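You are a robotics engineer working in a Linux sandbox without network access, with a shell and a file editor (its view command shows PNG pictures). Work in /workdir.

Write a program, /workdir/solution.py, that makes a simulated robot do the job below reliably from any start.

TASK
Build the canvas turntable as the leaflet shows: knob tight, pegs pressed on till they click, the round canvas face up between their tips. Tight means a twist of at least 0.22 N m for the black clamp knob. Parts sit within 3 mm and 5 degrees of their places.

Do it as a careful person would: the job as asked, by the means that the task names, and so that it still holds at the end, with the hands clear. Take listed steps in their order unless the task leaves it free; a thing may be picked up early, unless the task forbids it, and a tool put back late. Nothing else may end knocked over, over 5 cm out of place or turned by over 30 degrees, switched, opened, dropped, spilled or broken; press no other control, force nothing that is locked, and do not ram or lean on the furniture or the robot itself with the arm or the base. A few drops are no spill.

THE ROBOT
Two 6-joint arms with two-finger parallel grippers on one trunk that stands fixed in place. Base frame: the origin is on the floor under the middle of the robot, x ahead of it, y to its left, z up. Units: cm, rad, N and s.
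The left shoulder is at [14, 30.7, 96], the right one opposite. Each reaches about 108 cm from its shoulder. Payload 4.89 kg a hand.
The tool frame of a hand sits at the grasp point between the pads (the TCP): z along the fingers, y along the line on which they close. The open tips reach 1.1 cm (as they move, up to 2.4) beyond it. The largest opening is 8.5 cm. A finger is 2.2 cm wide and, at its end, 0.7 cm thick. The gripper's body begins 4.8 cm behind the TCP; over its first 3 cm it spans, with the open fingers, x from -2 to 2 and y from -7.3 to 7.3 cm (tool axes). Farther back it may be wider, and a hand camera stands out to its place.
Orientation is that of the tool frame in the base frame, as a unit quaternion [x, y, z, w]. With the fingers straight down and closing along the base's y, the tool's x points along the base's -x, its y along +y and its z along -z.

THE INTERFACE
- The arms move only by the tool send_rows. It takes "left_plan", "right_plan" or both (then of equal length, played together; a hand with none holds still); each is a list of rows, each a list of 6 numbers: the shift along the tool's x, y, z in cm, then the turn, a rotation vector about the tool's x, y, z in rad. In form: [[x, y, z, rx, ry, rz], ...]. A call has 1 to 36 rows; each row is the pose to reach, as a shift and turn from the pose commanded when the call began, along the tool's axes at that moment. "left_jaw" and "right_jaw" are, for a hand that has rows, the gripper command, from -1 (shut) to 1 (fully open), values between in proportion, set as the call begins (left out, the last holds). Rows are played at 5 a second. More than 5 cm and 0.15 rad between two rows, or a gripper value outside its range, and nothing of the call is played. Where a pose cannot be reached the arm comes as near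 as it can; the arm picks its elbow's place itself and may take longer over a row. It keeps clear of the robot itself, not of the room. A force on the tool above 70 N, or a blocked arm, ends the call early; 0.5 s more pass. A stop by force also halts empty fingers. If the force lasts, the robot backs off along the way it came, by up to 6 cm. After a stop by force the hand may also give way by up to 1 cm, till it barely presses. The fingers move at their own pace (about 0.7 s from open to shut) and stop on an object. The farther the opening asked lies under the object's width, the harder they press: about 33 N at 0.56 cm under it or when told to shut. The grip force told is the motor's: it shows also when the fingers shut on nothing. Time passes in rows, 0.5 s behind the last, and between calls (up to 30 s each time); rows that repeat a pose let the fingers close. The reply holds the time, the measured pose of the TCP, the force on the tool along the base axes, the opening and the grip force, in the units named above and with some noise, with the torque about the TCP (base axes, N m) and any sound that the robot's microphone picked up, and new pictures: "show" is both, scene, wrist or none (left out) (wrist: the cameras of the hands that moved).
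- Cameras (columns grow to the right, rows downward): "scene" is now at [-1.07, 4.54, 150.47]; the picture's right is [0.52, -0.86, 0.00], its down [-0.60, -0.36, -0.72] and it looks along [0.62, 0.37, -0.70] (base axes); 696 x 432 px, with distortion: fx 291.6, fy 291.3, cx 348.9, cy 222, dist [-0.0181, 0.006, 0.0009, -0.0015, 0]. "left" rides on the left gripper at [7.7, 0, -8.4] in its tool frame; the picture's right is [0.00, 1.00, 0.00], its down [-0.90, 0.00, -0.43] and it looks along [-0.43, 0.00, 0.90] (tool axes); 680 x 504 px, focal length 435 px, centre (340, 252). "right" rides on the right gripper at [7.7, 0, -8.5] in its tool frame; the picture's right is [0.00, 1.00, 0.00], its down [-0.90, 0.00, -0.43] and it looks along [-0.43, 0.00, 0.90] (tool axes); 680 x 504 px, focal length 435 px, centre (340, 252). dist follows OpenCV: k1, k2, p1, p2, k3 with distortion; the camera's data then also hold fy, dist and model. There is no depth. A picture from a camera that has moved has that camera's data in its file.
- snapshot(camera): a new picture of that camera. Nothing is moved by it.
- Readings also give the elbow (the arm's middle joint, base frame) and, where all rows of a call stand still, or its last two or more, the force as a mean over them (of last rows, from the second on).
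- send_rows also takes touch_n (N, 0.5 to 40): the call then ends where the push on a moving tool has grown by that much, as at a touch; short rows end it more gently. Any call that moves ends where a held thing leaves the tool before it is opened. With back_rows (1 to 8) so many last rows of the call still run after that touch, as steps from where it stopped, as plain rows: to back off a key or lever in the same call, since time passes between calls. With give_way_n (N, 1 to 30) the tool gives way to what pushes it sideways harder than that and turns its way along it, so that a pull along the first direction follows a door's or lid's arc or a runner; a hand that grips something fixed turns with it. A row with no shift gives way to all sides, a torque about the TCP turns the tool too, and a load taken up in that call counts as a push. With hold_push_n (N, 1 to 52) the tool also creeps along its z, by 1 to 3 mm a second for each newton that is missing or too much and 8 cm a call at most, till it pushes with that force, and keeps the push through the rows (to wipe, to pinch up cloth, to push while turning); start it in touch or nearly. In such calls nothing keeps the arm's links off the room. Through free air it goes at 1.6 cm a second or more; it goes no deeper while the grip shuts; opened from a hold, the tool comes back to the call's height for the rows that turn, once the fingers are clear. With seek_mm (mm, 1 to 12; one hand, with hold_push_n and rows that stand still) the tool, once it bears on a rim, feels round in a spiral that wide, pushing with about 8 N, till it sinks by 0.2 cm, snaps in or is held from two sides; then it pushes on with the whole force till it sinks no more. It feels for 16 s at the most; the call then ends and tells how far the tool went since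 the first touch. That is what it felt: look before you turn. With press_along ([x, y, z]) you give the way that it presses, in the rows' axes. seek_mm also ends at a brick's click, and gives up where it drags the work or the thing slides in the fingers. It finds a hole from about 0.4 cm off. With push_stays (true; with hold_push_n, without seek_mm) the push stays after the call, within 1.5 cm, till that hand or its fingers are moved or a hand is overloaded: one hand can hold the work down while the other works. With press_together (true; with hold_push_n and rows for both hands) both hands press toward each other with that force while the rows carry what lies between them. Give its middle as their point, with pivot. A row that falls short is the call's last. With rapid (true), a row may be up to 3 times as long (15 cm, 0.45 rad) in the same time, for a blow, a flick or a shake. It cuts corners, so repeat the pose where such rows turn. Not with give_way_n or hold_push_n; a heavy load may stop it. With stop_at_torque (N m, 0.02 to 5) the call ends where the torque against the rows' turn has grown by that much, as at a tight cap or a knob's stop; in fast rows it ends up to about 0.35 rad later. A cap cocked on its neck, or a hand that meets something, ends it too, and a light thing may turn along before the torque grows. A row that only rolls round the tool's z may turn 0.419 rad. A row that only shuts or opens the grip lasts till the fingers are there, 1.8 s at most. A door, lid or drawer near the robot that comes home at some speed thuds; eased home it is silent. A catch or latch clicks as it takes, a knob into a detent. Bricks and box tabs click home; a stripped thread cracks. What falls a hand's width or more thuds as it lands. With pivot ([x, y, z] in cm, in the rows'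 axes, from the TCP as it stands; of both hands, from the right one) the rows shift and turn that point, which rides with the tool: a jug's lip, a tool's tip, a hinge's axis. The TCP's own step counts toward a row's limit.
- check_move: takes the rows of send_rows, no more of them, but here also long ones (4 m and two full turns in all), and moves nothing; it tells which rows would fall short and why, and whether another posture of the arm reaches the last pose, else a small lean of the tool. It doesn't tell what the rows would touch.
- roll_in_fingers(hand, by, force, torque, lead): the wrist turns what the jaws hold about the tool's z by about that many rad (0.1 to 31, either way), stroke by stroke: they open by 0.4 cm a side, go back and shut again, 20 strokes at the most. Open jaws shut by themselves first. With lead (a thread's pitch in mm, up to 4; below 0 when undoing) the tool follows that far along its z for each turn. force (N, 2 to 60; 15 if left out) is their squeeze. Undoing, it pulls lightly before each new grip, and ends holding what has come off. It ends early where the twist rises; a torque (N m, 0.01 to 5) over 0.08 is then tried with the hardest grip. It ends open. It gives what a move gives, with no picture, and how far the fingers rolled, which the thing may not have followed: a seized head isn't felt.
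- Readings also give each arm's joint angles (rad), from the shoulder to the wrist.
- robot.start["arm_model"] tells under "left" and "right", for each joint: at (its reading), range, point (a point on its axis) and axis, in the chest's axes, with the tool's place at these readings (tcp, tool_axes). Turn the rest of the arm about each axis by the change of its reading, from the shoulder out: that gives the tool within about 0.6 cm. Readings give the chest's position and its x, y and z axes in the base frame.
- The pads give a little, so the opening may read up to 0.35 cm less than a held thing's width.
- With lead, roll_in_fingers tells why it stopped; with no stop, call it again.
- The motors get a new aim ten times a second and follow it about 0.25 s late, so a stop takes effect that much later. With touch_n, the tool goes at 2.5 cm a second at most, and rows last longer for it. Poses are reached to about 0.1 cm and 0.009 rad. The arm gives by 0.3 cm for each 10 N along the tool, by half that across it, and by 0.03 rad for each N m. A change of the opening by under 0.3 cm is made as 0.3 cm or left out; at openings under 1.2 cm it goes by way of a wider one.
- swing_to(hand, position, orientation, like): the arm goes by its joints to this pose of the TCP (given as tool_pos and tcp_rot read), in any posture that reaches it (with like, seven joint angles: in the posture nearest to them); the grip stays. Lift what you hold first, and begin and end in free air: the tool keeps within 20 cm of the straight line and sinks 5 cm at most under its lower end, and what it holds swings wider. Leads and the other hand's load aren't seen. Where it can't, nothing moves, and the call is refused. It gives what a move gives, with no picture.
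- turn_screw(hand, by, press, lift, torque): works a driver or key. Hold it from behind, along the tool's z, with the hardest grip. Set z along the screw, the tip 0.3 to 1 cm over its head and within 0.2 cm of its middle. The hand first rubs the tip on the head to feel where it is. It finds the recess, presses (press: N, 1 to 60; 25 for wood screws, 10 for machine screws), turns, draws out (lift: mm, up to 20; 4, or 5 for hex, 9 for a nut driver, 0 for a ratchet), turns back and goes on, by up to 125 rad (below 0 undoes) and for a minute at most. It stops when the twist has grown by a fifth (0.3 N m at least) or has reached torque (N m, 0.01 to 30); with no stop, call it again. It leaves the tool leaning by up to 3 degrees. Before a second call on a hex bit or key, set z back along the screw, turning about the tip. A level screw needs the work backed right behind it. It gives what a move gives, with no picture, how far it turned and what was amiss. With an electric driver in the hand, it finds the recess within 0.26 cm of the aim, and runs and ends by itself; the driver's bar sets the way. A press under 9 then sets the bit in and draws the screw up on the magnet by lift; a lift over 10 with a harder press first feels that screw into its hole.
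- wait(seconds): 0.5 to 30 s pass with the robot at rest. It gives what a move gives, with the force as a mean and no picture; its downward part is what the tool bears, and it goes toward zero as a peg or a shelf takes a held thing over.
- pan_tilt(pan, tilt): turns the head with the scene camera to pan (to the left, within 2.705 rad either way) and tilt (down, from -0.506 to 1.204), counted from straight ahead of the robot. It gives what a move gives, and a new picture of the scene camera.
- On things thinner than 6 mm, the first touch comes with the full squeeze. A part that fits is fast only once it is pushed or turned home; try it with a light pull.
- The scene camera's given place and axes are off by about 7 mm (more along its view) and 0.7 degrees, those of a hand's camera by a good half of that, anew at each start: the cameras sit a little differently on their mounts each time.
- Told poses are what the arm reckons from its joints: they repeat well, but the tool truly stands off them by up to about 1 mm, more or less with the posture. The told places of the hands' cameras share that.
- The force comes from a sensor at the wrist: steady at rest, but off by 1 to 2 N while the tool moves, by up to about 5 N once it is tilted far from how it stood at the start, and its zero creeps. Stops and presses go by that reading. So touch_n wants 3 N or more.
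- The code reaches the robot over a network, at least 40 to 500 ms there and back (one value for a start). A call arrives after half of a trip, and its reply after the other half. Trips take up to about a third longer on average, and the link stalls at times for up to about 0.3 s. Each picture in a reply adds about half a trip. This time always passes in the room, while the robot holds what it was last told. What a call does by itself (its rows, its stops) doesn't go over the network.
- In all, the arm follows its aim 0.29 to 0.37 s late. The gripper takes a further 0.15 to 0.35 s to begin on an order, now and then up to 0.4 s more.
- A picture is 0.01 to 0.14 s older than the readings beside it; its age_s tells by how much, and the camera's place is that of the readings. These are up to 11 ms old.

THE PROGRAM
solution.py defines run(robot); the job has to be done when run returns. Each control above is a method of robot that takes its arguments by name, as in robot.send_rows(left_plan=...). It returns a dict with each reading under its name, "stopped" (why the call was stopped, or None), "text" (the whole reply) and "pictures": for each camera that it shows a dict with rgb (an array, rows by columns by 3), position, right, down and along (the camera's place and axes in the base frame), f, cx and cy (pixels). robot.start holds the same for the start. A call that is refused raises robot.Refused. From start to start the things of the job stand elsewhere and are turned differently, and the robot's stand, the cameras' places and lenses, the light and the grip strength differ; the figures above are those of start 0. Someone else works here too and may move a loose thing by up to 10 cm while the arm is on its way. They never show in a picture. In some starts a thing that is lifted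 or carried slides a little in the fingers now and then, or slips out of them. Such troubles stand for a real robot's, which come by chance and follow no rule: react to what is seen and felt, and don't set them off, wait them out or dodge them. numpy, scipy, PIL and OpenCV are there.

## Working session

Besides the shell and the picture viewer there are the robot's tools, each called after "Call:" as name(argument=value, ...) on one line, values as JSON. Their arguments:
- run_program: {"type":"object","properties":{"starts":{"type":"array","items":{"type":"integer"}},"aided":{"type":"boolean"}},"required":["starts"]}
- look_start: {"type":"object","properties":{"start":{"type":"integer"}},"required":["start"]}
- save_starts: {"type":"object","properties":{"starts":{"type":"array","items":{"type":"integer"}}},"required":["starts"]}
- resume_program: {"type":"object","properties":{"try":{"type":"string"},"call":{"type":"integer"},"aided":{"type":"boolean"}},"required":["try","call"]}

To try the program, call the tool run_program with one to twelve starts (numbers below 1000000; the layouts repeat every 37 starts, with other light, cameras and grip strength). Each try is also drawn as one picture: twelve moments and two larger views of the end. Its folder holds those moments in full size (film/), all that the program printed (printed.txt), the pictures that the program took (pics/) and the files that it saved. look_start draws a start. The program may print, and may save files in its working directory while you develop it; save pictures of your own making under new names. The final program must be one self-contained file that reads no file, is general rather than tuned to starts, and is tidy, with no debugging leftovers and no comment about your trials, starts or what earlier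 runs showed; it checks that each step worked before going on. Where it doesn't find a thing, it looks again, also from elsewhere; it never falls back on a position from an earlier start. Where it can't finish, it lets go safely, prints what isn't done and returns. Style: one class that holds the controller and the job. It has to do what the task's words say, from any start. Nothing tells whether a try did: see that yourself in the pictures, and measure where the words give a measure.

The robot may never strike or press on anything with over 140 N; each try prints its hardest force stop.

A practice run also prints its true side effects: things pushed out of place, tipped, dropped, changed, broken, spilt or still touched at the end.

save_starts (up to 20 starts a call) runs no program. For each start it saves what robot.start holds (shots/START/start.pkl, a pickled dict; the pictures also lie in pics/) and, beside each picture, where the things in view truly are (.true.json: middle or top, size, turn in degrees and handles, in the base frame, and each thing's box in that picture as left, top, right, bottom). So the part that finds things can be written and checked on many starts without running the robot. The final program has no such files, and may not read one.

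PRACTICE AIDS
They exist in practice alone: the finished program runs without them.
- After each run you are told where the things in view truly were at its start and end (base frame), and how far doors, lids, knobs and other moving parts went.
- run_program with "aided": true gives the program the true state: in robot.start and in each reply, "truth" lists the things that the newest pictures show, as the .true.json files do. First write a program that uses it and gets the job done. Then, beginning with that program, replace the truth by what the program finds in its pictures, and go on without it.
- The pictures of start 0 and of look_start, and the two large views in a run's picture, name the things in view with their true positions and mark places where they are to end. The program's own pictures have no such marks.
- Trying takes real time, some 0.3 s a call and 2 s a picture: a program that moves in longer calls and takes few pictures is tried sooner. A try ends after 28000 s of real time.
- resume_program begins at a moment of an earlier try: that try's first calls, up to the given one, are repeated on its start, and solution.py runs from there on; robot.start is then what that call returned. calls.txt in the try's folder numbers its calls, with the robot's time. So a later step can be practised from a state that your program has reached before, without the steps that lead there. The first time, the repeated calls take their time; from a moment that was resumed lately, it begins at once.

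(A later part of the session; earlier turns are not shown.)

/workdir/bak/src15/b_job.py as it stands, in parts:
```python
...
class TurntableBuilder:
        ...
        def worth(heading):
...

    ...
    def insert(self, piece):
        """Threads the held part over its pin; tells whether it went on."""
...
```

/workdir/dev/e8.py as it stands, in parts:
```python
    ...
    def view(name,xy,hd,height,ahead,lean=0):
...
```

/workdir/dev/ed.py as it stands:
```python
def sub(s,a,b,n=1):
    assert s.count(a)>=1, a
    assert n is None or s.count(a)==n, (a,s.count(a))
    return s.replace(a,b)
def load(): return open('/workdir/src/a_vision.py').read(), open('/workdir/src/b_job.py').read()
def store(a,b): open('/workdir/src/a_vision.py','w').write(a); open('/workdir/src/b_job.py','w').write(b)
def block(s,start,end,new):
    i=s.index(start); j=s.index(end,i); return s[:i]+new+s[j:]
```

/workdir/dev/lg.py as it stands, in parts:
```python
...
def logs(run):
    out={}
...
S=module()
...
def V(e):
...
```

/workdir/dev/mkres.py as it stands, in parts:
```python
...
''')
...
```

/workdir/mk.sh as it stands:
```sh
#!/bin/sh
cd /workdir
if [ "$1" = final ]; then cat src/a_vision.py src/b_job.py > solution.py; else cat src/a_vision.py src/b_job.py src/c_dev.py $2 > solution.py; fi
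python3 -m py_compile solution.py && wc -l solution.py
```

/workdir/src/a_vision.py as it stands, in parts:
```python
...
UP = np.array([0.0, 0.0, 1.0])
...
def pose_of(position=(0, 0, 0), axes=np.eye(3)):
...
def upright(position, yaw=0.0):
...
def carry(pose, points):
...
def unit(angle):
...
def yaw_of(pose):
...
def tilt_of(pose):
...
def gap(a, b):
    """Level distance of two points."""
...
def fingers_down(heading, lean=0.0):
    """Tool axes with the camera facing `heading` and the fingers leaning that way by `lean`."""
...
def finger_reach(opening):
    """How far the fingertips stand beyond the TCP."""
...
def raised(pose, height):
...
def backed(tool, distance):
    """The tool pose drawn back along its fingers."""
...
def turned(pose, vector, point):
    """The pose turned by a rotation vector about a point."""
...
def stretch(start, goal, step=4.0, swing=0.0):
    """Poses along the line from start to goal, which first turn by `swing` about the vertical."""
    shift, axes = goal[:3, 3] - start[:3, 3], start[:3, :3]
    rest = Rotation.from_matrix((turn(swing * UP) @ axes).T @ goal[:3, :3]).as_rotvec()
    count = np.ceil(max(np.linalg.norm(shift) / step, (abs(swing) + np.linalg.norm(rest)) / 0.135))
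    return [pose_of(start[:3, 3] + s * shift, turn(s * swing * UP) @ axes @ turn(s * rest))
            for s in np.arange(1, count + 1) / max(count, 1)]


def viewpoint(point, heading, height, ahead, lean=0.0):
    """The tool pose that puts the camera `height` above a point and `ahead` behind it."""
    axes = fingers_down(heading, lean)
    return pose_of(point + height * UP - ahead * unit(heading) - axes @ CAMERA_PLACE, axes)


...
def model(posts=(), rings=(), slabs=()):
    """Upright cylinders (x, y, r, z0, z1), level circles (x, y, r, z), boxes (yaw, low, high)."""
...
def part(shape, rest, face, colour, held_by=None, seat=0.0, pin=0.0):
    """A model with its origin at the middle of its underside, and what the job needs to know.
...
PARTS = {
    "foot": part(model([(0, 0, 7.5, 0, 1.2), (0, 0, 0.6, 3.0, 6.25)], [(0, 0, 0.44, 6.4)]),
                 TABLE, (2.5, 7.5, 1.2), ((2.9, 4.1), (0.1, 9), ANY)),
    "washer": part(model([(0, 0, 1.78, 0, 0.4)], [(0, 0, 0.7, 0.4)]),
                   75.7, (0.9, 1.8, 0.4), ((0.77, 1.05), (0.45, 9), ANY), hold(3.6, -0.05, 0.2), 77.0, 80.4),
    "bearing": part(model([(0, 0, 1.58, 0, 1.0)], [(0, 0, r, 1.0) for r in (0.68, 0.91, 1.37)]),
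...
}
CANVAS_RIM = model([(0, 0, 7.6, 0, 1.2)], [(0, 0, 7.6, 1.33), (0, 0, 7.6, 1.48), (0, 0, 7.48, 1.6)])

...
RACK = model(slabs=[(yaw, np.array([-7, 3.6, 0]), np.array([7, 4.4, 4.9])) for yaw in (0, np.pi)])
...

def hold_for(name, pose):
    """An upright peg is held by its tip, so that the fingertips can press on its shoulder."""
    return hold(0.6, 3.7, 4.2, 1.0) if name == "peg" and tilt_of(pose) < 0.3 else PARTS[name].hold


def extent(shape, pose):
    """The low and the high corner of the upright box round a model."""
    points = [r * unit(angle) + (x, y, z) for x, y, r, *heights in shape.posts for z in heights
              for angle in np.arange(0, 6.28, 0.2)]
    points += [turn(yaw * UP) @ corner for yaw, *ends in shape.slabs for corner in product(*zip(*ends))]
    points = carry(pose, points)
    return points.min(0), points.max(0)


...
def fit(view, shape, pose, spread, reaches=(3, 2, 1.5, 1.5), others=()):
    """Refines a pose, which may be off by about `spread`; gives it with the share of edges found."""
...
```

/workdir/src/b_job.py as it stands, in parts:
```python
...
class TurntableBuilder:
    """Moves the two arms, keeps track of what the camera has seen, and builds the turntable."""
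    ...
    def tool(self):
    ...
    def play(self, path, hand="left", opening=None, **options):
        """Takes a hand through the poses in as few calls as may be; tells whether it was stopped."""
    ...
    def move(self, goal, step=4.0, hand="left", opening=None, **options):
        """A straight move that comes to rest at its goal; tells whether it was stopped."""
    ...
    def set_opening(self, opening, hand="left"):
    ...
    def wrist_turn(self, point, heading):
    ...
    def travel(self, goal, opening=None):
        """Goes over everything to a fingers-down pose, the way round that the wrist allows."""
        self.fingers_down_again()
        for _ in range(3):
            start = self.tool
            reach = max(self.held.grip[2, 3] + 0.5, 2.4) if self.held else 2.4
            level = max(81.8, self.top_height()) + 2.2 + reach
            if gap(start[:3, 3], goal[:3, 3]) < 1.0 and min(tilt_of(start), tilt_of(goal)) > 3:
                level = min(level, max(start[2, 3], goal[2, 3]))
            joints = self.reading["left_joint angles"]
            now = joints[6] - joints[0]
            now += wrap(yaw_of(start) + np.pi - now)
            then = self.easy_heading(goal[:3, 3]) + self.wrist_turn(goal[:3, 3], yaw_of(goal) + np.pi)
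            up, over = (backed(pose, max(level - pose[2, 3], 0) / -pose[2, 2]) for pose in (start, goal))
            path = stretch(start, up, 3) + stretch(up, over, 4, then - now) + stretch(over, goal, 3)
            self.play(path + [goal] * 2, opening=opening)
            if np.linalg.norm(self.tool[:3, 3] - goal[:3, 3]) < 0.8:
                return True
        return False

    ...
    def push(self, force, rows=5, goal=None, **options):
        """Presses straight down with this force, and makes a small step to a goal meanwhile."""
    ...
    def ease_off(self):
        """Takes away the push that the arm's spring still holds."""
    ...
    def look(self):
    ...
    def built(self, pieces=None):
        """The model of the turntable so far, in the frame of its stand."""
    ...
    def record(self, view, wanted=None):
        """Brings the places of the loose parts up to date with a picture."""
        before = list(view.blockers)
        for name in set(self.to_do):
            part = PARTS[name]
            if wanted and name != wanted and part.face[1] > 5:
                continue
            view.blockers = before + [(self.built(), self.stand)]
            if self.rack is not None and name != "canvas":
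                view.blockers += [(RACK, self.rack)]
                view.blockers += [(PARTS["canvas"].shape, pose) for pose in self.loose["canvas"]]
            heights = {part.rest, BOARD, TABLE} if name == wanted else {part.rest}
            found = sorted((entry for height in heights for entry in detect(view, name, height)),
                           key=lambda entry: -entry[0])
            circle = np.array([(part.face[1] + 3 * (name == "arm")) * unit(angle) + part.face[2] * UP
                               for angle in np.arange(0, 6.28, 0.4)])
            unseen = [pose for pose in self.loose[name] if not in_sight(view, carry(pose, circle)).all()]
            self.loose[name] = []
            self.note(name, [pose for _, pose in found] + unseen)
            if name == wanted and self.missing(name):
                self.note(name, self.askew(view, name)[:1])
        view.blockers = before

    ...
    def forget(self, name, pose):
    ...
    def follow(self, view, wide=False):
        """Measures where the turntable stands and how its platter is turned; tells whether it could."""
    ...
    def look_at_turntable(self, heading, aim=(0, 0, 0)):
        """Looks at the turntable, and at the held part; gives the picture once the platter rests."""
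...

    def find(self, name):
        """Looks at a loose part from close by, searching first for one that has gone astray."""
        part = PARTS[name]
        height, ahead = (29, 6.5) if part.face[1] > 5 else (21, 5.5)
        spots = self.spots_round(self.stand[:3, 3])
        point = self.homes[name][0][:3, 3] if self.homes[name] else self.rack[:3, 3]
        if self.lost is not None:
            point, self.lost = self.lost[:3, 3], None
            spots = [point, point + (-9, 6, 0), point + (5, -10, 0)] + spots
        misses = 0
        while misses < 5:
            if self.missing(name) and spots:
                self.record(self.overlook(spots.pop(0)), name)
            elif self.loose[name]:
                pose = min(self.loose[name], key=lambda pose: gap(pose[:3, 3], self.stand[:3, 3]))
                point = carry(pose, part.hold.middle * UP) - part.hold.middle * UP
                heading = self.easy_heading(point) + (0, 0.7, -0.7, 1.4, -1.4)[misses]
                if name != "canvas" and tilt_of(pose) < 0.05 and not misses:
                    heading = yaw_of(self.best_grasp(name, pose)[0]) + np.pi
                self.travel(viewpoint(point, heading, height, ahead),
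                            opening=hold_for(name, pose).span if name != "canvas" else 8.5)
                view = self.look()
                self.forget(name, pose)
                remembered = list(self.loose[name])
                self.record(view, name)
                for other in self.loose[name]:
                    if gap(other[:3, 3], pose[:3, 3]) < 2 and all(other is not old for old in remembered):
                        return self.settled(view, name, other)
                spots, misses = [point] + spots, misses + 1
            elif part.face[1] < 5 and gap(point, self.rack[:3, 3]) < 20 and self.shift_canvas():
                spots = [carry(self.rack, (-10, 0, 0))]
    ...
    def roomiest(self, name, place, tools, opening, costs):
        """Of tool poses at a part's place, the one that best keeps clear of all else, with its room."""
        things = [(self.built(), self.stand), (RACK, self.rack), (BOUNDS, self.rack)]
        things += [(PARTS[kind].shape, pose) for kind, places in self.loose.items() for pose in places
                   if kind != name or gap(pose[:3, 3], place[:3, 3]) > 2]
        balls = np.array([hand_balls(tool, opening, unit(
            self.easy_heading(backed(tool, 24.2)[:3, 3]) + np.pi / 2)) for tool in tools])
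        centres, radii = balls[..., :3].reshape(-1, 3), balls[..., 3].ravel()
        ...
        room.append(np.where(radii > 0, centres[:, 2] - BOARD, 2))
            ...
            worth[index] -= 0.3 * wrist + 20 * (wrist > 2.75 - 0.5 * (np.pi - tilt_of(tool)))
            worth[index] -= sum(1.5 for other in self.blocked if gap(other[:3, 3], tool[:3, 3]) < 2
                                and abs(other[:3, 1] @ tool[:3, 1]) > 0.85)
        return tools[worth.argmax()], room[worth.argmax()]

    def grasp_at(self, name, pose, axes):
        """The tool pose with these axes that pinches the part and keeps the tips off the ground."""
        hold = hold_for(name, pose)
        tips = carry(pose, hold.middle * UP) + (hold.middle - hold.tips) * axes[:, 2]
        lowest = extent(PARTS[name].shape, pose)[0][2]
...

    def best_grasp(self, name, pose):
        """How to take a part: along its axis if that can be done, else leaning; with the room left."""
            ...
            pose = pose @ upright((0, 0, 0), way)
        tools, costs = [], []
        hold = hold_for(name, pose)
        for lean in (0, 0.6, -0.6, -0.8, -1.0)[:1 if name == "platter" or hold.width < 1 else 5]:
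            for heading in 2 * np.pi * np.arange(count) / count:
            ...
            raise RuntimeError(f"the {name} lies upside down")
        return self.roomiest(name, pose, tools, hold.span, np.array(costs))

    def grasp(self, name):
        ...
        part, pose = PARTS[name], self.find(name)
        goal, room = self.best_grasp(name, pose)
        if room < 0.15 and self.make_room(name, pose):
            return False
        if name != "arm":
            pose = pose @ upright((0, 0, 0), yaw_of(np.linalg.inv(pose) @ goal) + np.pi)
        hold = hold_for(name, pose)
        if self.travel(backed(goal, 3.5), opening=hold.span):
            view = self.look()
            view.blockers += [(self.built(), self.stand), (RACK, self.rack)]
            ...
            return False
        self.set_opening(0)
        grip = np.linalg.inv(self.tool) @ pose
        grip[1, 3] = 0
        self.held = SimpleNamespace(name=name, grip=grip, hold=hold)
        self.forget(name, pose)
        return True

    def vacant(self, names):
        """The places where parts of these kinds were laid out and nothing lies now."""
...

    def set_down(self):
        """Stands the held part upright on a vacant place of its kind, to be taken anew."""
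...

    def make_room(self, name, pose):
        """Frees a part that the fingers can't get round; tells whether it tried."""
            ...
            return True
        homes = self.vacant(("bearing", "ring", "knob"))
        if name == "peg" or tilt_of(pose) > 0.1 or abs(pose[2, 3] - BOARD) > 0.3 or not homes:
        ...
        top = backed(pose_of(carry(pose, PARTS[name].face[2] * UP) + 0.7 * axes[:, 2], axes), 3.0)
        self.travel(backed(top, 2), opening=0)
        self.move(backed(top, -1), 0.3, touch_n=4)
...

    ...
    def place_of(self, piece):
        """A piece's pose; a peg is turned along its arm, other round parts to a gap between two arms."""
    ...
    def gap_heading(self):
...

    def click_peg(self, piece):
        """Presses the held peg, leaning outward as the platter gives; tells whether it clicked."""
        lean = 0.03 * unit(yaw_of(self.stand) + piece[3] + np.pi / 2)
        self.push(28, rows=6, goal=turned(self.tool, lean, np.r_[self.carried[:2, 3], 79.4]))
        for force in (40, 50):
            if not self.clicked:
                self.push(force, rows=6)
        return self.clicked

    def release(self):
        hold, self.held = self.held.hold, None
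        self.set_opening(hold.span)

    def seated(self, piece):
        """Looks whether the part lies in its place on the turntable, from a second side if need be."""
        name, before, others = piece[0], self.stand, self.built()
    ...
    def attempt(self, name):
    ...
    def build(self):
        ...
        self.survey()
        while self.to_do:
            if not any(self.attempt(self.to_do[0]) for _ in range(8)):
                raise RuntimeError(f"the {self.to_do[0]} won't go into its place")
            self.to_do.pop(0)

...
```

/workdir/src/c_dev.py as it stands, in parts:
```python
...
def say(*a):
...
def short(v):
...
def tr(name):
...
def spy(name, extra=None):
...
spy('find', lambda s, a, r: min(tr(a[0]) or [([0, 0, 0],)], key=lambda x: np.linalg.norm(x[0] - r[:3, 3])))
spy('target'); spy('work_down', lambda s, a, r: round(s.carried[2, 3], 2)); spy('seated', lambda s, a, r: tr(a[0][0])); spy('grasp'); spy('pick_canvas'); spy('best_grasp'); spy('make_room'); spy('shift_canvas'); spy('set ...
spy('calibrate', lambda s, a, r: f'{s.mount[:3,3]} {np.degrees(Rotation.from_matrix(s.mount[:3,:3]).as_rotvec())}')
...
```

View /workdir/v.png

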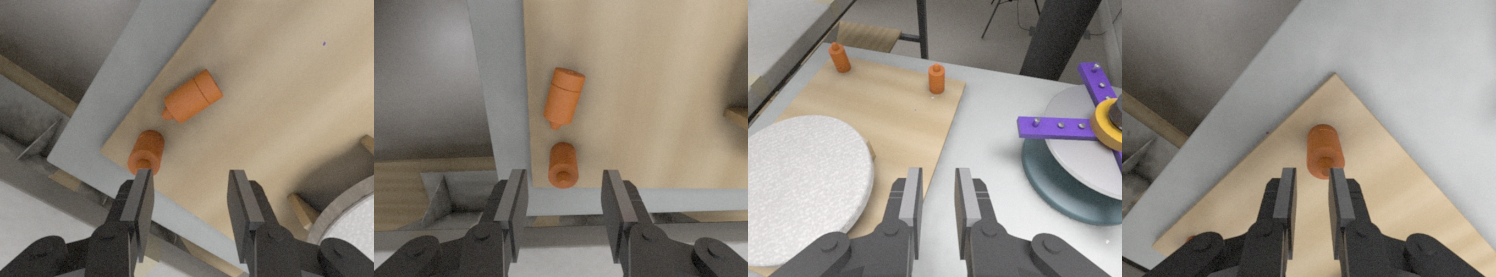

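```bash
cd /workdir; python3 - <<'E'
import sys; sys.path.insert(0,'dev')
from ed import *
a,b=load()
a=block(a,'def hold_for(name, pose):','def extent(','')
a=sub(a,'CANVAS_RIM = model(','PEG_TIP = hold(1.1, 3.85, 4.2, 0.6)\nCANVAS_RIM = model(')
b=sub(b,'''                self.travel(viewpoint(point, heading, height, ahead),
                            opening=hold_for(name, pose).span if name != "canvas" else 8.5)
''','''                self.travel(viewpoint(point, heading, height, ahead),
                            opening=part.hold.span if name != "canvas" else 8.5)
''')
b=sub(b,'''                pose = min(self.loose[name], key=lambda pose: gap(pose[:3, 3], self.stand[:3, 3]))
''','''                pose = min(self.loose[name], key=self.turn_of)
''')
b=sub(b,'''    def find(self, name):''','''    def turn_of(self, pose):
        """Parts are taken from the turntable outward; one that lies askew off it waits for more room."""
        distance = gap(pose[:3, 3], self.stand[:3, 3])
        return tilt_of(pose) > 0.3 and distance > 12, distance

    def find(self, name):''')
b=sub(b,'''        hold = hold_for(name, pose)
        tips = carry''','''        hold = PARTS[name].hold
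        tips = carry''')
b=sub(b,'''        tools, costs = [], []
        hold = hold_for(name, pose)
        for lean in (0, 0.6, -0.6, -0.8, -1.0)[:1 if name == "platter" or hold.width < 1 else 5]:''','''        tools, costs = [], []
        for lean in (0, 0.6, -0.6, -0.8, -1.0)[:1 if name == "platter" else 5]:''')
b=sub(b,'return self.roomiest(name, pose, tools, hold.span, np.array(costs))','return self.roomiest(name, pose, tools, PARTS[name].hold.span, np.array(costs))')
b=block(b,'''        goal, room = self.best_grasp(name, pose)
        if room''','''            view = self.look()
            view.blockers += [(self.built(), self.stand), (RACK''','''        goal, room = self.best_grasp(name, pose)
        hold, refusals = part.hold, sum(gap(other[:3, 3], goal[:3, 3]) < 1 for other in self.blocked)
        if (room < -0.25 or refusals % 2) and self.make_room(name, pose):
            return False
        if name != "arm":
            pose = pose @ upright((0, 0, 0), yaw_of(np.linalg.inv(pose) @ goal) + np.pi)
        if self.travel(backed(goal, 3.5), opening=hold.span - np.clip(0.6 - 2 * room, 0, 0.8)):
''')
b=sub(b,'''        self.set_opening(0)
        grip = np.linalg.inv(self.tool) @ pose
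        grip[1, 3] = 0
        self.held = SimpleNamespace(name=name, grip=grip, hold=hold)
        self.forget(name, pose)
        return True
''','''        self.close_on(name, pose, hold)
        self.forget(name, pose)
        return True

    def close_on(self, name, pose, hold):
        self.set_opening(0)
        grip = np.linalg.inv(self.tool) @ pose
        grip[1, 3] = 0
        self.held = SimpleNamespace(name=name, grip=grip, hold=hold)
''')
b=sub(b,'''            worth[index] -= sum(1.5 for other in self.blocked if gap(other[:3, 3], tool[:3, 3]) < 2
                                and abs(other[:3, 1] @ tool[:3, 1]) > 0.85)
''','''            for other in self.blocked:
                if gap(other[:3, 3], tool[:3, 3]) < 2 and abs(other[:3, 1] @ tool[:3, 1]) > 0.85:
                    worth[index] -= 1.5 + 1.5 * (other[:3, 0] @ tool[:3, 0] > 0.97)
''')
b=block(b,'''    def vacant(self, names):''','''    def set_down(self):''','''    def vacant(self, names, but=None):
        """The places where parts of these kinds were laid out and nothing lies now, but one part."""
        taken = [pose[:3, 3] for places in self.loose.values() for pose in places if pose is not but]
        return [home for name in names for home in self.homes[name]
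                if all(gap(home[:3, 3], point) > 3.5 for point in taken)]

''')
b=block(b,'''        homes = self.vacant(("bearing", "ring", "knob"))''','''        self.travel(backed(top, 2), opening=0)''','''        part = PARTS[name]
        middle = np.mean(extent(part.shape, pose), 0)
        homes = self.vacant([name] if name == "arm" else ["bearing", "ring", "knob"], pose)
        ways = [(np.mean(extent(part.shape, home), 0) - middle) * (1, 1, 0) for home in homes]
        ways = [way for way in ways if np.linalg.norm(way) > 1]
        if (name in ("peg", "platter") or tilt_of(pose) > 0.1 or not ways
                or abs(pose[2, 3] - homes[0][2, 3]) > 0.3):
            return False
        way = min(ways, key=np.linalg.norm)
        way *= min(1, 8 / np.linalg.norm(way))
        lean = 0.0 if name == "arm" else 0.35
        heading = np.arctan2(-way[1], -way[0])
        axes = fingers_down(heading + np.pi * (not lean and abs(self.wrist_turn(middle, heading)) > 1.6), lean)
        top = backed(pose_of(np.r_[middle[:2], pose[2, 3] + part.face[2]] + 2 * lean * axes[:, 2], axes),
                     2.4 + 1.7 * lean)
''')
b=block(b,'''    def click_peg(self, piece):''','''        for force in (40, 50):''','''    def click_peg(self, piece):
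        """Presses the held peg, leaning outward as the platter gives; tells whether it clicked.

        The fingers slide down its sides at a harder push, which is therefore made on its shoulder.
        """
        peg, axes = self.carried, self.tool[:3, :3]
        lean, pivot = 0.03 * unit(yaw_of(self.stand) + piece[3] + np.pi / 2), np.r_[peg[:2, 3], 79.4]
        self.push(28, rows=6, goal=turned(self.tool, lean, pivot))
        if not self.clicked and self.held.hold is not PEG_TIP:
            self.ease_off()
            self.release()
            self.move(backed(pose_of(carry(peg, PEG_TIP.tips * UP), axes), finger_reach(PEG_TIP.width)), 1.0)
            self.close_on("peg", peg, PEG_TIP)
            self.push(28, rows=6, goal=turned(self.tool, lean, pivot))
''')
b=sub(b,'''            up, over = (backed(pose, max(level - pose[2, 3], 0) / -pose[2, 2]) for pose in (start, goal))
            path = stretch(start, up, 3) + stretch(up, over, 4, then - now) + stretch(over, goal, 3)
            self.play(path + [goal] * 2, opening=opening)
''','''            (out, up), (near, over) = way_up(start, level), way_up(goal, level)
            self.play(stretch(start, out, 3) + stretch(out, up, 3) + stretch(up, over, 4, then - now)
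                      + stretch(over, near, 3) + stretch(near, goal, 3) + [goal] * 2, opening=opening)
''')
a=sub(a,'''def viewpoint(point,''','''def way_up(tool, level):
    """Two tool poses on the way to a level: drawn back along the fingers, then up and not leaning."""
    distance = max(level - tool[2, 3], 0) / -tool[2, 2]
    if tool[2, 2] < -0.95:
        return 2 * [backed(tool, distance)]
    out = backed(tool, min(distance, 5))
    return out, pose_of(np.r_[out[:2, 3], max(level, out[2, 3])], fingers_down(yaw_of(tool) + np.pi))


def viewpoint(point,''')
a=sub(a,'''    count = np.ceil(max(np.linalg.norm(shift) / step, (abs(swing) + np.linalg.norm(rest)) / 0.135))''','''    count = np.ceil(max(np.linalg.norm(shift) / step, (abs(swing) + np.linalg.norm(rest)) / 0.135) - 1e-6)''')
store(a,b)
E
grep -n "hold_for" src/*.py dev/*.py; grep -n "def make_room" -A32 src/b_job.py; ./mk.sh dev
```

```text
538:    def make_room(self, name, pose):
539-        """Frees a part that the fingers can't get round; tells whether it tried."""
540-        if gap(pose[:3, 3], self.rack[:3, 3]) < 12 and self.shift_canvas():
541-            return True
542-        part = PARTS[name]
543-        middle = np.mean(extent(part.shape, pose), 0)
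544-        homes = self.vacant([name] if name == "arm" else ["bearing", "ring", "knob"], pose)
545-        ways = [(np.mean(extent(part.shape, home), 0) - middle) * (1, 1, 0) for home in homes]
546-        ways = [way for way in ways if np.linalg.norm(way) > 1]
547-        if (name in ("peg", "platter") or tilt_of(pose) > 0.1 or not ways
548-                or abs(pose[2, 3] - homes[0][2, 3]) > 0.3):
549-            return False
550-        way = min(ways, key=np.linalg.norm)
551-        way *= min(1, 8 / np.linalg.norm(way))
552-        lean = 0.0 if name == "arm" else 0.35
553-        heading = np.arctan2(-way[1], -way[0])
554-        axes = fingers_down(heading + np.pi * (not lean and abs(self.wrist_turn(middle, heading)) > 1.6), lean)
555-        top = backed(pose_of(np.r_[middle[:2], pose[2, 3] + part.face[2]] + 2 * lean * axes[:, 2], axes),
556-                     2.4 + 1.7 * lean)
557-        self.travel(backed(top, 2), opening=0)
558-        self.move(backed(top, -1), 0.3, touch_n=4)
559-        start = self.tool
560-        self.play(stretch(start, pose_of(way) @ start, 0.4), hold_push_n=5,
561-                  press_along=(-UP @ start[:3, :3]).tolist())
562-        self.move(backed(self.tool, 3), 1.0)
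563-        self.forget(name, pose)
564-        self.lost = self.tool
565-        return True
566-
567-    def shift_canvas(self):
568-        """Slides the canvas along its rack, off what lies under it; tells whether it did."""
569-        if not self.loose["canvas"] or gap(self.loose["canvas"][0][:3, 3], self.rack[:3, 3]) > 2:
570-            return False
1675 solution.py
```

```bash
cd /workdir; python3 - <<'E'
import sys; sys.path.insert(0,'dev')
from ed import *
a,b=load()
b=block(b,'''        lean = 0.0 if name == "arm" else 0.35''','''        self.travel(backed(top, 2), opening=0)''','''        heading = np.arctan2(-way[1], -way[0])
        axes = fingers_down(heading, 0.35)
        if name == "arm":
            axes = fingers_down(heading + np.pi * (abs(self.wrist_turn(middle, heading)) > 1.6))
        top = backed(pose_of(np.r_[middle[:2], pose[2, 3] + part.face[2]], axes), finger_reach(0))
''')
b=sub(b,'(room < -0.25 or refusals % 2)','(room < -0.25 or refusals > 1)')
store(a,b)
E
cat > /tmp/body.py <<'E'
def body(b):
    p = b.find('arm'); b.make_room('arm', p)
    p = b.find('arm'); b.homes['arm'][:] = [raised(h, 0) for h in b.homes['arm']]
    for _ in range(3):
        if b.attempt('arm'): break
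    for name in ('ring', 'knob'):
        p = b.find(name); b.make_room(name, p); b.find(name)
E
python3 dev/mkres.py 020_start57 114 /tmp/body.py
```

```text
1692 solution.py
```

Call:
resume_program(try="020_start57", call=114, aided=true)

```text
start 57: the program ran to its end; ended at 372 s after 49 calls; force stops 0; side effects: none; picture: runs/021_start57/film.png
truly, at the start (base frame, cm): turntable foot middle [60.2, 54.5, 77.2], turned -58.0 degrees; bronze thrust washer middle [41.5, 81.5, 75.9], turned -45.0 degrees; ball bearing middle [72.6, 33.5, 75.4], turned -47.0 degrees; aluminium platter middle [50.9, 73.5, 78.7], turned -25.0 degrees; purple turntable arm middle [31.1, 70.1, 76.6], turned 45.0 degrees; purple turntable arm middle [34.9, 66.2, 76.6], turned -135.0 degrees; purple turntable arm middle [38.7, 62.4, 76.6], turned -135.0 degrees; purple turntable arm middle [42.5, 58.6, 76.6], turned 45.0 degrees; yellow clamp ring middle [77.9, 27.8, 75.5], turned -47.0 degrees; round blank canvas middle [88.3, 35.8, 79.7], turned -47.0 degrees; black clamp knob middle [83.8, 21.4, 75.8], turned -47.0 degrees; orange canvas peg middle [67.7, 27.8, 77.2], turned -47.0 degrees; orange canvas peg middle [71.4, 23.8, 77.2], turned -47.0 degrees; orange canvas peg middle [75.0, 19.8, 77.2], turned -47.0 degrees; orange canvas peg middle [78.7, 15.9, 77.2], turned -47.0 degrees; arm board middle [42.8, 70.3, 75.4], turned -45.0 degrees
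truly, at the end (base frame, cm): purple turntable arm middle [31.1, 70.1, 76.6], turned 45.0 degrees; yellow clamp ring middle [72.6, 33.6, 75.5], turned -47.0 degrees; round blank canvas middle [88.2, 35.8, 79.7], turned -47.0 degrees; black clamp knob middle [78.4, 27.3, 75.8], turned -47.0 degrees; orange canvas peg middle [67.7, 27.8, 77.2], turned -47.0 degrees; orange canvas peg middle [71.4, 23.8, 77.2], turned -47.0 degrees; orange canvas peg middle [75.0, 19.9, 77.2], turned -47.0 degrees; orange canvas peg middle [78.7, 15.9, 77.2], turned -47.0 degrees; canvas board middle [82.7, 30.7, 76.4], turned -47.0 degrees; clean stir stick middle [117.7, 31.3, 83.9], turned -145.0 degrees; clean stir stick middle [118.1, 27.1, 83.9], turned -24.0 degrees; gold bottle lid middle [105.6, -0.6, 77.8], turned to 0.0 degrees (shut 0.0, open 150.0); stick pot middle [119.2, 29.3, 80.4], turned 45.0 degrees; gold bottle cap middle [106.4, -1.3, 77.8], turned 47.0 degrees; clean stir stick middle [121.6, 29.5, 83.9], turned 93.0 degrees; berry bottle lid middle [98.8, -8.0, 77.8], turned to 0.0 degrees (shut 0.0, open 150.0)
truly, parts that move: berry bottle lid turns from 0 (shut) to 150 (open) degrees: 0 at the start, 0 to 0 on the way, 0 at the end; gold bottle lid turns from 0 (shut) to 150 (open) degrees: 0 at the start, 0 to 0 on the way, 0 at the end
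arm@143
```

```bash
cd /workdir; cat > dev/t.sh <<'E'
#!/bin/sh
# compact trace: t.sh RUN [from-pattern] [to-pattern]
awk -v a="${2:-.}" -v b="${3:-ZZZZ}" '$0~a{f=1} f{print} f&&$0~b{exit}' runs/$1/trace.txt | grep -v "LOOK\|follow\|target\|ease_off\|carried P" | sed 's/stopped in row [0-9]* (left hand)/STOP/; s/<add<attempt//; s/the force on the tool changed.*//; s/ j7 [-0-9.]*//; s/sup \[[^]]*\]//; s/left hand out of reach, approached as far as the arm can/OOR/; s/ t[0-9.]* / /' | cut -c1-170
E
chmod +x dev/t.sh; dev/t.sh 021_start57 | grep "make_room\|find (\|=====\|best_grasp\|Error\|line"
```

```text
    best_grasp (arm P[33.97 68.21 75.73] yaw-125.7 tilt0.0) -> (P[33.97 68.21 78.18] yaw-125.7 tilt0.0 -0.24)  
    find (arm) -> P[34.01 68.23 75.7 ] yaw-125.7 tilt0.0  ([33.5, 67.5, 76.6], -126.0, 0)
#120 travel<make_room n17 {'left_jaw': -1.0} l[33.48, 67.48, 80.84] F[0.1, -0.2, 0.2] Mz-0.01 w0.0
#121 move<make_room n12 {'touch_n': 4} l[33.52, 67.53, 78.83] F[-0.1, -0.4, 0.4] Mz0.02 w0.0 STOP: 
#122 make_room n5 {'hold_push_n': 5} l[34.83, 66.23, 78.81] F[-1.7, 1.4, 4.8] Mz-0.01 w0.0
#123 move<make_room n5  l[34.85, 66.16, 81.64] F[-0.1, -0.4, -0.4] Mz0.01 w0.0
    make_room (arm P[34.01 68.23 75.7 ] yaw-125.7 tilt0.0) -> True  
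    best_grasp (arm P[35.32 66.9  75.74] yaw-125.8 tilt0.0) -> (P[35.32 66.9  78.19] yaw-125.8 tilt0.0 1.21)  
    find (arm) -> P[35.34 66.88 75.7 ] yaw-125.7 tilt0.0  ([34.8, 66.2, 76.6], -126.0, 0)
    best_grasp (arm P[35.34 66.88 75.7 ] yaw-125.7 tilt0.0) -> (P[35.34 66.88 78.15] yaw-125.7 tilt0.0 1.15)  
    find (arm) -> P[35.31 66.88 75.7 ] yaw-125.7 tilt0.0  ([34.8, 66.2, 76.6], -126.0, 0)
    best_grasp (arm P[35.31 66.88 75.7 ] yaw-125.7 tilt0.0) -> (P[35.31 66.88 78.15] yaw-125.7 tilt0.0 1.15)  
===== arm@143
    best_grasp (ring P[77.83 27.73 74.75] yaw0.0 tilt0.0) -> (P[77.83 27.73 76.87] yaw-165.8 tilt0.0 1.86)  
    find (ring) -> P[77.8  27.76 74.9 ] yaw0.0 tilt0.0  ([77.9, 27.8, 75.5], -47.0, 0)
#146 travel<make_room n16 {'left_jaw': -1.0} l[76.79, 28.88, 80.16] F[-0.3, -0.4, 1.3] Mz0.04 w0.0
#147 move<make_room n12 {'touch_n': 4} l[77.48, 28.17, 77.6] F[-0.6, -1.4, 3.9] Mz0.07 w0.0
#148 make_room n20 {'hold_push_n': 5} l[72.19, 33.9, 77.6] F[0.2, -1.8, 4.3] Mz0.01 w0.0
#149 move<make_room n5  l[71.45, 34.63, 80.27] F[0.1, -0.7, 0.7] Mz0.01 w0.0
    make_room (ring P[77.8  27.76 74.9 ] yaw0.0 tilt0.0) -> True  
    best_grasp (ring P[72.53 33.58 74.8 ] yaw0.0 tilt0.0) -> (P[72.53 33.58 76.9 ] yaw-175.8 tilt0.0 2.00)  
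    find (ring) -> P[72.5 33.6 74.9] yaw0.0 tilt0.0  ([72.6, 33.6, 75.5], -47.0, 0)
    best_grasp (knob P[83.66 21.48 74.88] yaw0.0 tilt0.0) -> (P[83.66 21.48 77.72] yaw99.7 tilt0.0 2.00)  
    find (knob) -> P[83.66 21.44 74.9 ] yaw0.0 tilt0.0  ([83.8, 21.4, 75.8], -47.0, 0)
#156 travel<make_room n13 {'left_jaw': -1.0} l[82.71, 22.44, 80.82] F[-0.4, -0.4, 0.9] Mz0.04 w0.0
#157 move<make_room n12 {'touch_n': 4} l[83.07, 22.14, 79.18] F[-0.1, -0.4, 1.4] Mz0.0 w0.0 STOP: 
#158 make_room n20 {'hold_push_n': 5} l[77.65, 28.0, 79.19] F[0.6, -1.7, 3.7] Mz0.01 w0.0
#159 move<make_room n5  l[76.96, 28.77, 81.87] F[-0.1, -0.8, 0.7] Mz0.02 w0.0
    make_room (knob P[83.66 21.44 74.9 ] yaw0.0 tilt0.0) -> True  
    best_grasp (knob P[78.2  27.3  74.89] yaw0.0 tilt0.0) -> (P[78.2  27.3  77.73] yaw-166.1 tilt0.0 1.97)  
    find (knob) -> P[78.24 27.28 74.9 ] yaw0.0 tilt0.0  ([78.4, 27.3, 75.8], -47.0, 0)
```

```bash
cd /workdir; sed -i 's/(room < -0.25 or refusals > 1)/(room < 0.15 or refusals > 1)/' src/b_job.py; cat > /tmp/body.py <<'E'
_push = TurntableBuilder.push
def push(self, force, **k):
    _push(self, 14 if force == 28 and self.held.hold is not PEG_TIP else force, **k)
TurntableBuilder.push = push
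_close = TurntableBuilder.close_on
def close_on(self, name, pose, hold):
    if hold is PEG_TIP: self.look(); say('    free peg', [p for p in tr('peg') if gap(p[0], pose[:3, 3]) < 3], short(pose))
    _close(self, name, pose, hold)
TurntableBuilder.close_on = close_on
def body(b):
    b.to_do.pop(0)
    while b.to_do[0] == 'peg':
        if not any(b.attempt(b.to_do[0]) for _ in range(3)): break
        b.to_do.pop(0)
E
python3 dev/mkres.py 020_start41 210 /tmp/body.py
```

```text
1699 solution.py
```

Call:
resume_program(try="020_start41", call=210, aided=true)

```text
start 41: the program ran to its end; ended at 612 s after 116 calls; force stops 0; side effects: none; picture: runs/022_start41/film.png
truly, at the start (base frame, cm): turntable foot middle [59.8, 50.9, 77.2], turned -49.0 degrees; bronze thrust washer middle [42.6, 80.4, 75.9], turned -42.0 degrees; ball bearing middle [71.6, 32.9, 75.4], turned -41.0 degrees; aluminium platter middle [52.4, 73.0, 78.7], turned -22.0 degrees; purple turntable arm middle [32.8, 68.4, 76.6], turned 48.0 degrees; purple turntable arm middle [36.8, 64.8, 76.6], turned -132.0 degrees; purple turntable arm middle [40.8, 61.2, 76.6], turned -132.0 degrees; purple turntable arm middle [44.8, 57.6, 76.6], turned 48.0 degrees; yellow clamp ring middle [77.5, 27.8, 75.5], turned -41.0 degrees; round blank canvas middle [86.9, 36.8, 79.7], turned -41.0 degrees; black clamp knob middle [84.1, 22.1, 75.8], turned -41.0 degrees; orange canvas peg middle [67.4, 26.6, 77.2], turned -41.0 degrees; orange canvas peg middle [71.5, 23.1, 77.2], turned -41.0 degrees; orange canvas peg middle [75.6, 19.5, 77.2], turned -41.0 degrees; orange canvas peg middle [79.6, 16.0, 77.2], turned -41.0 degrees; arm board middle [44.5, 69.3, 75.4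], turned -42.0 degrees
truly, at the end (base frame, cm): turntable foot middle [59.8, 50.9, 77.2], turned -49.0 degrees; aluminium platter middle [59.9, 50.8, 81.5], turned -29.0 degrees; purple turntable arm middle [64.8, 48.1, 82.0], turned -29.0 degrees; purple turntable arm middle [55.0, 53.6, 82.3], turned 150.0 degrees; purple turntable arm middle [57.2, 45.9, 82.1], turned -117.0 degrees; purple turntable arm middle [62.7, 55.8, 82.1], turned 61.0 degrees; yellow clamp ring middle [59.9, 50.8, 82.6], turned -40.0 degrees; round blank canvas middle [86.9, 36.8, 79.7], turned -41.0 degrees; black clamp knob middle [59.9, 50.8, 84.2], turned 43.0 degrees; orange canvas peg middle [64.0, 58.1, 84.5], turned 22.0 degrees; orange canvas peg middle [52.8, 54.8, 84.7], turned -71.0 degrees; orange canvas peg middle [56.1, 43.5, 84.5], turned 28.0 degrees; orange canvas peg middle [67.1, 46.8, 84.2], turned -61.0 degrees; canvas board middle [82.0, 31.1, 76.4], turned -41.0 degrees; turntable leaflet middle [84.2, 76.0, 87.3], turned -34.0 degrees; arm board middle [44.5, 69.3, 75.4], turned -42.0 degrees
truly, parts that move: berry bottle lid turns from 0 (shut) to 150 (open) degrees: 0 at the start, 0 to 0 on the way, 0 at the end; violet bottle lid turns from 0 (shut) to 150 (open) degrees: 0 at the start, 0 to 0 on the way, 0 at the end
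peg@242 peg@270 peg@297 peg@326
```

```bash
cd /workdir; dev/t.sh 022_start41 | grep "click_peg\|free peg\|=====\|work_down (\|Error\|line" | sed 's/ Mz[-0-9.]*//'
```

```text
    work_down (peg) -> True  82.38
#226 push<push<click_peg n6 {'hold_push_n': 14} l[64.46, 58.29, 85.5] F[0.0, 0.7, 12.8] w2.34
#229 set_opening<release<click_peg n1 {'left_jaw': -0.11} l[64.46, 58.23, 85.59] F[0.1, -0.2, 0.5] w3.81
#230 move<click_peg<add n6  l[64.35, 58.11, 88.49] F[0.0, -0.2, 0.1] w3.81
    free peg [([64.2, 57.8, 84.9], 19.0, 1)] P[64.4  58.16 82.38] yaw58.1 tilt0.5
#233 push<push<click_peg n6 {'hold_push_n': 28} l[64.58, 58.41, 87.82] F[-0.9, 0.3, 25.5] w2.34
#234 push<push<click_peg n6 {'hold_push_n': 40} l[64.68, 58.56, 87.4] F[1.6, 3.6, 39.9] w2.34 heard: snap
===== peg@242
    work_down (peg) -> True  82.24
#257 push<push<click_peg n6 {'hold_push_n': 14} l[52.74, 55.34, 85.33] F[-3.5, 1.7, 13.0] w2.34
#260 set_opening<release<click_peg n1 {'left_jaw': -0.11} l[52.75, 55.37, 85.42] F[-0.2, 0.1, 0.5] w3.81
#261 move<click_peg<add n6  l[52.84, 55.22, 88.47] F[0.2, 0.0, 0.3] w3.81
    free peg [([52.9, 55.2, 84.7], -73.0, 1)] P[52.82 55.32 82.24] yaw-31.4 tilt0.2
#264 push<push<click_peg n6 {'hold_push_n': 28} l[52.6, 55.53, 87.81] F[-6.7, 1.7, 26.7] w1.33 heard: snap
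===== peg@270
    work_down (peg) -> True  82.44
#284 push<push<click_peg n6 {'hold_push_n': 14} l[55.78, 43.52, 85.36] F[-1.5, -3.9, 11.4] w2.42
#287 set_opening<release<click_peg n1 {'left_jaw': -0.11} l[55.75, 43.62, 85.37] F[-0.1, -0.1, 0.7] w3.85
#288 move<click_peg<add n6  l[55.81, 43.68, 88.72] F[0.1, -0.2, 0.2] w3.85
    free peg [([55.8, 43.7, 84.8], 26.0, 1)] P[55.77 43.72 82.44] yaw59.6 tilt0.4
#291 push<push<click_peg n6 {'hold_push_n': 28} l[55.76, 43.4, 87.89] F[-3.2, -5.7, 25.9] w1.08 heard: snap
===== peg@297
    work_down (peg) -> True  82.36
#312 push<push<click_peg n6 {'hold_push_n': 14} l[67.37, 46.7, 85.48] F[2.6, -1.3, 12.2] w2.42
#315 set_opening<release<click_peg n1 {'left_jaw': -0.11} l[67.3, 46.71, 85.5] F[-0.1, 0.3, 0.7] w3.85
#316 move<click_peg<add n6  l[67.29, 46.7, 88.68] F[0.2, 0.0, 0.5] w3.85
    free peg [([67.0, 46.9, 84.9], -61.0, 2)] P[67.32 46.68 82.36] yaw-29.9 tilt0.4
#319 push<push<click_peg n6 {'hold_push_n': 28} l[67.67, 46.63, 87.82] F[2.3, -1.6, 21.5] w1.08 heard: snap
===== peg@326
```

```bash
cd /workdir; sed -i 's/PEG_TIP = hold(1.1, 3.85, 4.2, 0.6)/PEG_TIP = hold(1.0, 4.1, 4.4, 0.7)/' src/a_vision.py; for r in runs/02[02]_* runs/017_* runs/016_start4[59]; do echo $r; grep -h "seated ((peg" $r/trace.txt | grep True | python3 -c "
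import sys,re
for l in sys.stdin:
    z=[float(m) for m in re.findall(r'\(\[[-0-9.]+, [-0-9.]+, (8[0-9.]+)\]',l)]; print('  ',z,end='')
print()"; done; dev/t.sh 022_start41 "#319" | head -8;  grep "ease_off" runs/022_start41/trace.txt | tail -4 | cut -c1-130
```

```text
runs/020_start41
   [84.3]   [84.4, 84.3]   [84.4, 84.4, 84.3]   [84.4, 84.4, 84.4, 84.3]
runs/020_start52
   [84.4]   [84.4, 84.4]   [84.4, 84.4, 84.4]   [84.4, 84.4, 84.4, 84.4]
runs/020_start53
   [84.4]   [84.4, 84.4]   [84.4, 84.4, 84.4]   [84.4, 84.4, 84.4, 84.4]
runs/020_start54
   [84.4]   [84.4, 84.4]   [84.4, 84.4, 84.4]   [84.4, 84.4, 84.4, 84.4]
runs/020_start55
   [84.4]   [84.4, 84.4]   [84.4, 84.4, 84.4]   [84.4, 84.4, 84.4, 84.4]
runs/020_start56
   [84.4]   [84.4, 84.4]   [84.4, 84.4, 84.4]   [84.4, 84.4, 84.4, 84.4]
runs/020_start57

runs/020_start59
   [84.3]   [84.4, 84.3]   [84.4, 84.4, 84.4]   [84.4, 84.4, 84.4, 84.4]
runs/022_start41
   [84.4]   [84.5, 84.4]   [84.5, 84.4, 84.4]   [84.5, 84.7, 84.5, 84.2]
runs/017_start51
   [84.4]   [84.4, 84.4]   [84.4, 84.4, 84.4]   [84.4, 84.4, 84.4, 84.4]
runs/016_start45
   [84.4]   [84.4, 84.4]   [84.4, 84.4, 84.4]   [84.4, 84.4, 84.4, 84.4]
runs/016_start49
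   [84.4]   [84.4, 84.4]   [84.4, 84.4, 84.4]   [84.4, 84.4, 84.4, 84.4]
#319 push<push<click_peg n6 {'hold_push_n': 28} l[67.67, 46.63, 87.82] F[2.3, -1.6, 21.5] Mz0.05 w1.08 heard: snap
#324 set_opening<release<add n1 {'left_jaw': -0.6} l[67.53, 46.55, 88.01] F[0.6, -0.3, 2.5] Mz0.02 w1.68
#325 travel<seated<add n10  l[66.16, 49.54, 94.75] F[0.2, -0.4, 0.2] Mz0.0 w1.68
    seated ((peg 8.00 8.30 5.50)) -> True  [([64.0, 58.1, 84.5], 22.0, 2), ([52.8, 54.8, 84.7], -71.0, 3), ([56.1, 43.5, 84.5], 28.0, 2), ([67.1, 46.8, 84.2], -61.0, 0)]
===== peg@326
#320 t603.5 ease_off<add<attempt n3  l[67.58, 46.6, 87.86] F[2.5, -1.2, 10.4] Mz0.03 w1.08 j7 -0.81
#321 t604.8 ease_off<add<attempt n3  l[67.56, 46.57, 87.9] F[1.7, -0.2, 4.7] Mz-0.02 w1.08 j7 -0.81
#322 t606.1 ease_off<add<attempt n3  l[67.52, 46.6, 87.92] F[3.0, -1.2, 3.9] Mz-0.01 w1.08 j7 -0.812
#323 t607.4 ease_off<add<attempt n3  l[67.53, 46.6, 87.94] F[0.6, 0.0, 1.9] Mz0.01 w1.08 j7 -0.812
```

```bash
cd /workdir; cat > dev/c14.py <<'E'
import sys,glob,os; sys.path.insert(0,'/workdir/dev')
from lg import *
for run in sorted(r for r in os.listdir('runs') if r[:3] in ('017','020','022')):
    L=logs(run); es=[e for e in L.values() if e['where'].startswith('seated') and sum(p[0]=='peg' for p in e['state']['pieces'])==4]
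    for e in es[:1]:
        v=V(e); b=S.TurntableBuilder.__new__(S.TurntableBuilder); b.__dict__.update(e['state']); b.follow(v)
        shape=b.built(b.pieces[3:])
        p=b.stand
        for _ in range(2): p,s=S.fit(v,shape,p,[1,1,0.3,0.03,0.03,0.05])
        P=np.array([x['centre'] for x in e['truth'] if x['name'].endswith(' peg')])
        c=np.linalg.lstsq(np.c_[P[:,:2],np.ones(len(P))],P[:,2],rcond=None)[0]
        print(run,'axis lean',np.degrees(p[:2,2]),'true',np.degrees(-c[:2]),round(s,2))
E
python3 dev/c14.py
```

```text
017_start51 axis lean [0.09 0.27] true [0. 0.] 0.73
020_start41 axis lean [-0.17 -0.04] true [ 0.3  -0.17] 0.78
020_start52 axis lean [ 0.03 -0.31] true [ 0. -0.] 0.71
020_start53 axis lean [-0.09  0.09] true [-0.  0.] 0.73
020_start54 axis lean [0.03 0.13] true [-0.  0.] 0.68
020_start55 axis lean [-0.02  0.14] true [-0.  0.] 0.75
020_start56 axis lean [-0.03  0.11] true [-0. -0.] 0.67
020_start59 axis lean [0.41 0.35] true [-0.  0.] 0.67
022_start41 axis lean [ 0.82 -0.82] true [ 1.54 -0.83] 0.7
```

```bash
cd /workdir; python3 - <<'E'
import sys; sys.path.insert(0,'dev')
from ed import *
a,b=load()
b=sub(b,'''    def release(self):''','''    def level_platter(self):
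        """Frees a platter that stays tilted from the pressing, by a light push on its highest peg."""
        shape = self.built(self.pieces[3:])
        pegs = [piece for piece in self.pieces if piece[0] == "peg"]
        for force in (4, 7, 10):
            view, pose = self.look_at_turntable(self.gap_heading()), self.stand
            for reaches in ((5, 4, 3, 2), (3, 2, 1.5, 1.5)):
                pose, _ = fit(view, shape, pose, [1, 1, 0.3, 0.03, 0.03, 0.05], reaches)
            if tilt_of(pose) < 0.014:
                break
            highest = self.place_of(max(pegs, key=lambda peg: pose[2, :3] @ unit(peg[3])))
            top = backed(pose_of(carry(highest, 4.7 * UP), fingers_down(self.gap_heading())), finger_reach(0))
            self.travel(raised(top, 1), opening=0)
            self.move(raised(top, -0.8), 0.2, touch_n=force)
            self.move(raised(top, 2), 1.0, opening=3.8)

    def release(self):''')
b=sub(b,'''        while self.to_do:
            if not any''','''        while self.to_do:
            if self.to_do[0] == "canvas":
                self.level_platter()
            if not any''')
b=sub(b,'''            self.move(raised(top, 2), 1.0, opening=3.8)''','''            self.move(raised(top, 2), 1.0)
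            self.set_opening(3.8)''')
store(a,b)
c=open('src/c_dev.py').read()
c=sub(c,"spy('make_room');","spy('make_room'); spy('level_platter', lambda s, a, r: tr('peg'));")
open('src/c_dev.py','w').write(c)
E
cat > /tmp/body.py <<'E'
_f = fit
def fit(*a, **k):
    r = _f(*a, **k)
    if len(a) > 4: say('     lean', np.degrees(r[0][:2, 2]), tr('peg'))
    return r
def body(b):
    b.to_do.pop(0); b.level_platter(); b.attempt('canvas')
E
python3 dev/mkres.py 022_start41 326 /tmp/body.py
```

```text
1711 solution.py
```

Call:
resume_program(try="022_start41", call=326, aided=true)

```text
start 41: the program ran to its end; ended at 659 s after 13 calls; force stops 0; side effects: none; picture: runs/023_start41/film.png
truly, at the start (base frame, cm): turntable foot middle [59.8, 50.9, 77.2], turned -49.0 degrees; bronze thrust washer middle [42.6, 80.4, 75.9], turned -42.0 degrees; ball bearing middle [71.6, 32.9, 75.4], turned -41.0 degrees; aluminium platter middle [52.4, 73.0, 78.7], turned -22.0 degrees; purple turntable arm middle [32.8, 68.4, 76.6], turned 48.0 degrees; purple turntable arm middle [36.8, 64.8, 76.6], turned -132.0 degrees; purple turntable arm middle [40.8, 61.2, 76.6], turned -132.0 degrees; purple turntable arm middle [44.8, 57.6, 76.6], turned 48.0 degrees; yellow clamp ring middle [77.5, 27.8, 75.5], turned -41.0 degrees; round blank canvas middle [86.9, 36.8, 79.7], turned -41.0 degrees; black clamp knob middle [84.1, 22.1, 75.8], turned -41.0 degrees; orange canvas peg middle [67.4, 26.6, 77.2], turned -41.0 degrees; orange canvas peg middle [71.5, 23.1, 77.2], turned -41.0 degrees; orange canvas peg middle [75.6, 19.5, 77.2], turned -41.0 degrees; orange canvas peg middle [79.6, 16.0, 77.2], turned -41.0 degrees; arm board middle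 [44.5, 69.3, 75.4], turned -42.0 degrees
truly, at the end (base frame, cm): turntable foot middle [62.4, 52.3, 77.2], turned -61.0 degrees; aluminium platter middle [62.4, 52.4, 81.5], turned -49.0 degrees; purple turntable arm middle [66.1, 48.1, 82.1], turned -49.0 degrees; purple turntable arm middle [58.7, 56.7, 82.1], turned 130.0 degrees; purple turntable arm middle [58.1, 48.6, 82.1], turned -137.0 degrees; purple turntable arm middle [66.7, 56.1, 82.1], turned 41.0 degrees; yellow clamp ring middle [62.4, 52.4, 82.6], turned -60.0 degrees; round blank canvas middle [86.9, 36.8, 79.7], turned -41.0 degrees; black clamp knob middle [62.4, 52.4, 84.1], turned 23.0 degrees; orange canvas peg middle [57.6, 35.9, 75.2], turned 24.0 degrees; orange canvas peg middle [71.5, 23.1, 77.2], turned -41.0 degrees; orange canvas peg middle [75.6, 19.5, 77.2], turned -41.0 degrees; orange canvas peg middle [79.6, 16.0, 77.2], turned -41.0 degrees; arm board middle [44.5, 69.3, 75.4], turned -42.0 degrees; turntable leaflet middle [84.2, 76.0, 87.3], turned -34.0 degrees; canvas board middle [82.0, 31.1, 76.4], turned -41.0 degrees
olution.py", line 1703, in body
    b.to_do.pop(0); b.level_platter(); b.attempt('canvas')
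                    ~~~~~~~~~~~~~~~^^
  File "solution.py", line 1666, in g
    n = len(FITS); r = f(self, *a, **k)
                       ~^^^^^^^^^^^^^^^
  File "solution.py", line 1297, in level_platter
    view, pose = self.look_at_turntable(self.gap_heading()), self.stand
                 ~~~~~~~~~~~~~~~~~~~~~~^^^^^^^^^^^^^^^^^^^^
  File "solution.py", line 938, in look_at_turntable
    raise RuntimeError("the turntable isn't to be seen at rest")
RuntimeError: the turntable isn't to be seen at rest
```

```bash
cd /workdir; dev/t.sh 023_start41 | grep "lean\|level_pl\|=====\|canvas_offset (\|Error\|line" | sed 's/ Mz[-0-9.]*//' | head -24
```

```text
#328 travel<look_at_turntable<level_platter n9  l[62.65, 51.61, 94.75] F[0.1, -0.1, 0.6] w1.68
#330 travel<look_at_turntable<level_platter n3  l[62.65, 51.6, 94.75] F[-0.1, -0.1, 0.6] w1.68
#332 travel<look_at_turntable<level_platter n7  l[58.85, 50.88, 112.72] F[0.0, -0.1, 0.1] w1.68
#334 travel<look_at_turntable<level_platter n7  l[62.5, 51.59, 94.67] F[-0.1, -0.2, 0.6] w1.68
#336 travel<look_at_turntable<level_platter n7  l[59.01, 50.14, 112.78] F[0.3, -0.3, 0.2] w1.68
#338 travel<look_at_turntable<level_platter n7  l[62.6, 51.64, 94.73] F[-0.1, -0.2, 0.6] w1.68
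  File "solution.py", line 1710, in run
  File "solution.py", line 1703, in body
    b.to_do.pop(0); b.level_platter(); b.attempt('canvas')
  File "solution.py", line 1666, in g
  File "solution.py", line 1297, in level_platter
  File "solution.py", line 938, in look_at_turntable
    raise RuntimeError("the turntable isn't to be seen at rest")
RuntimeError: the turntable isn't to be seen at rest
```

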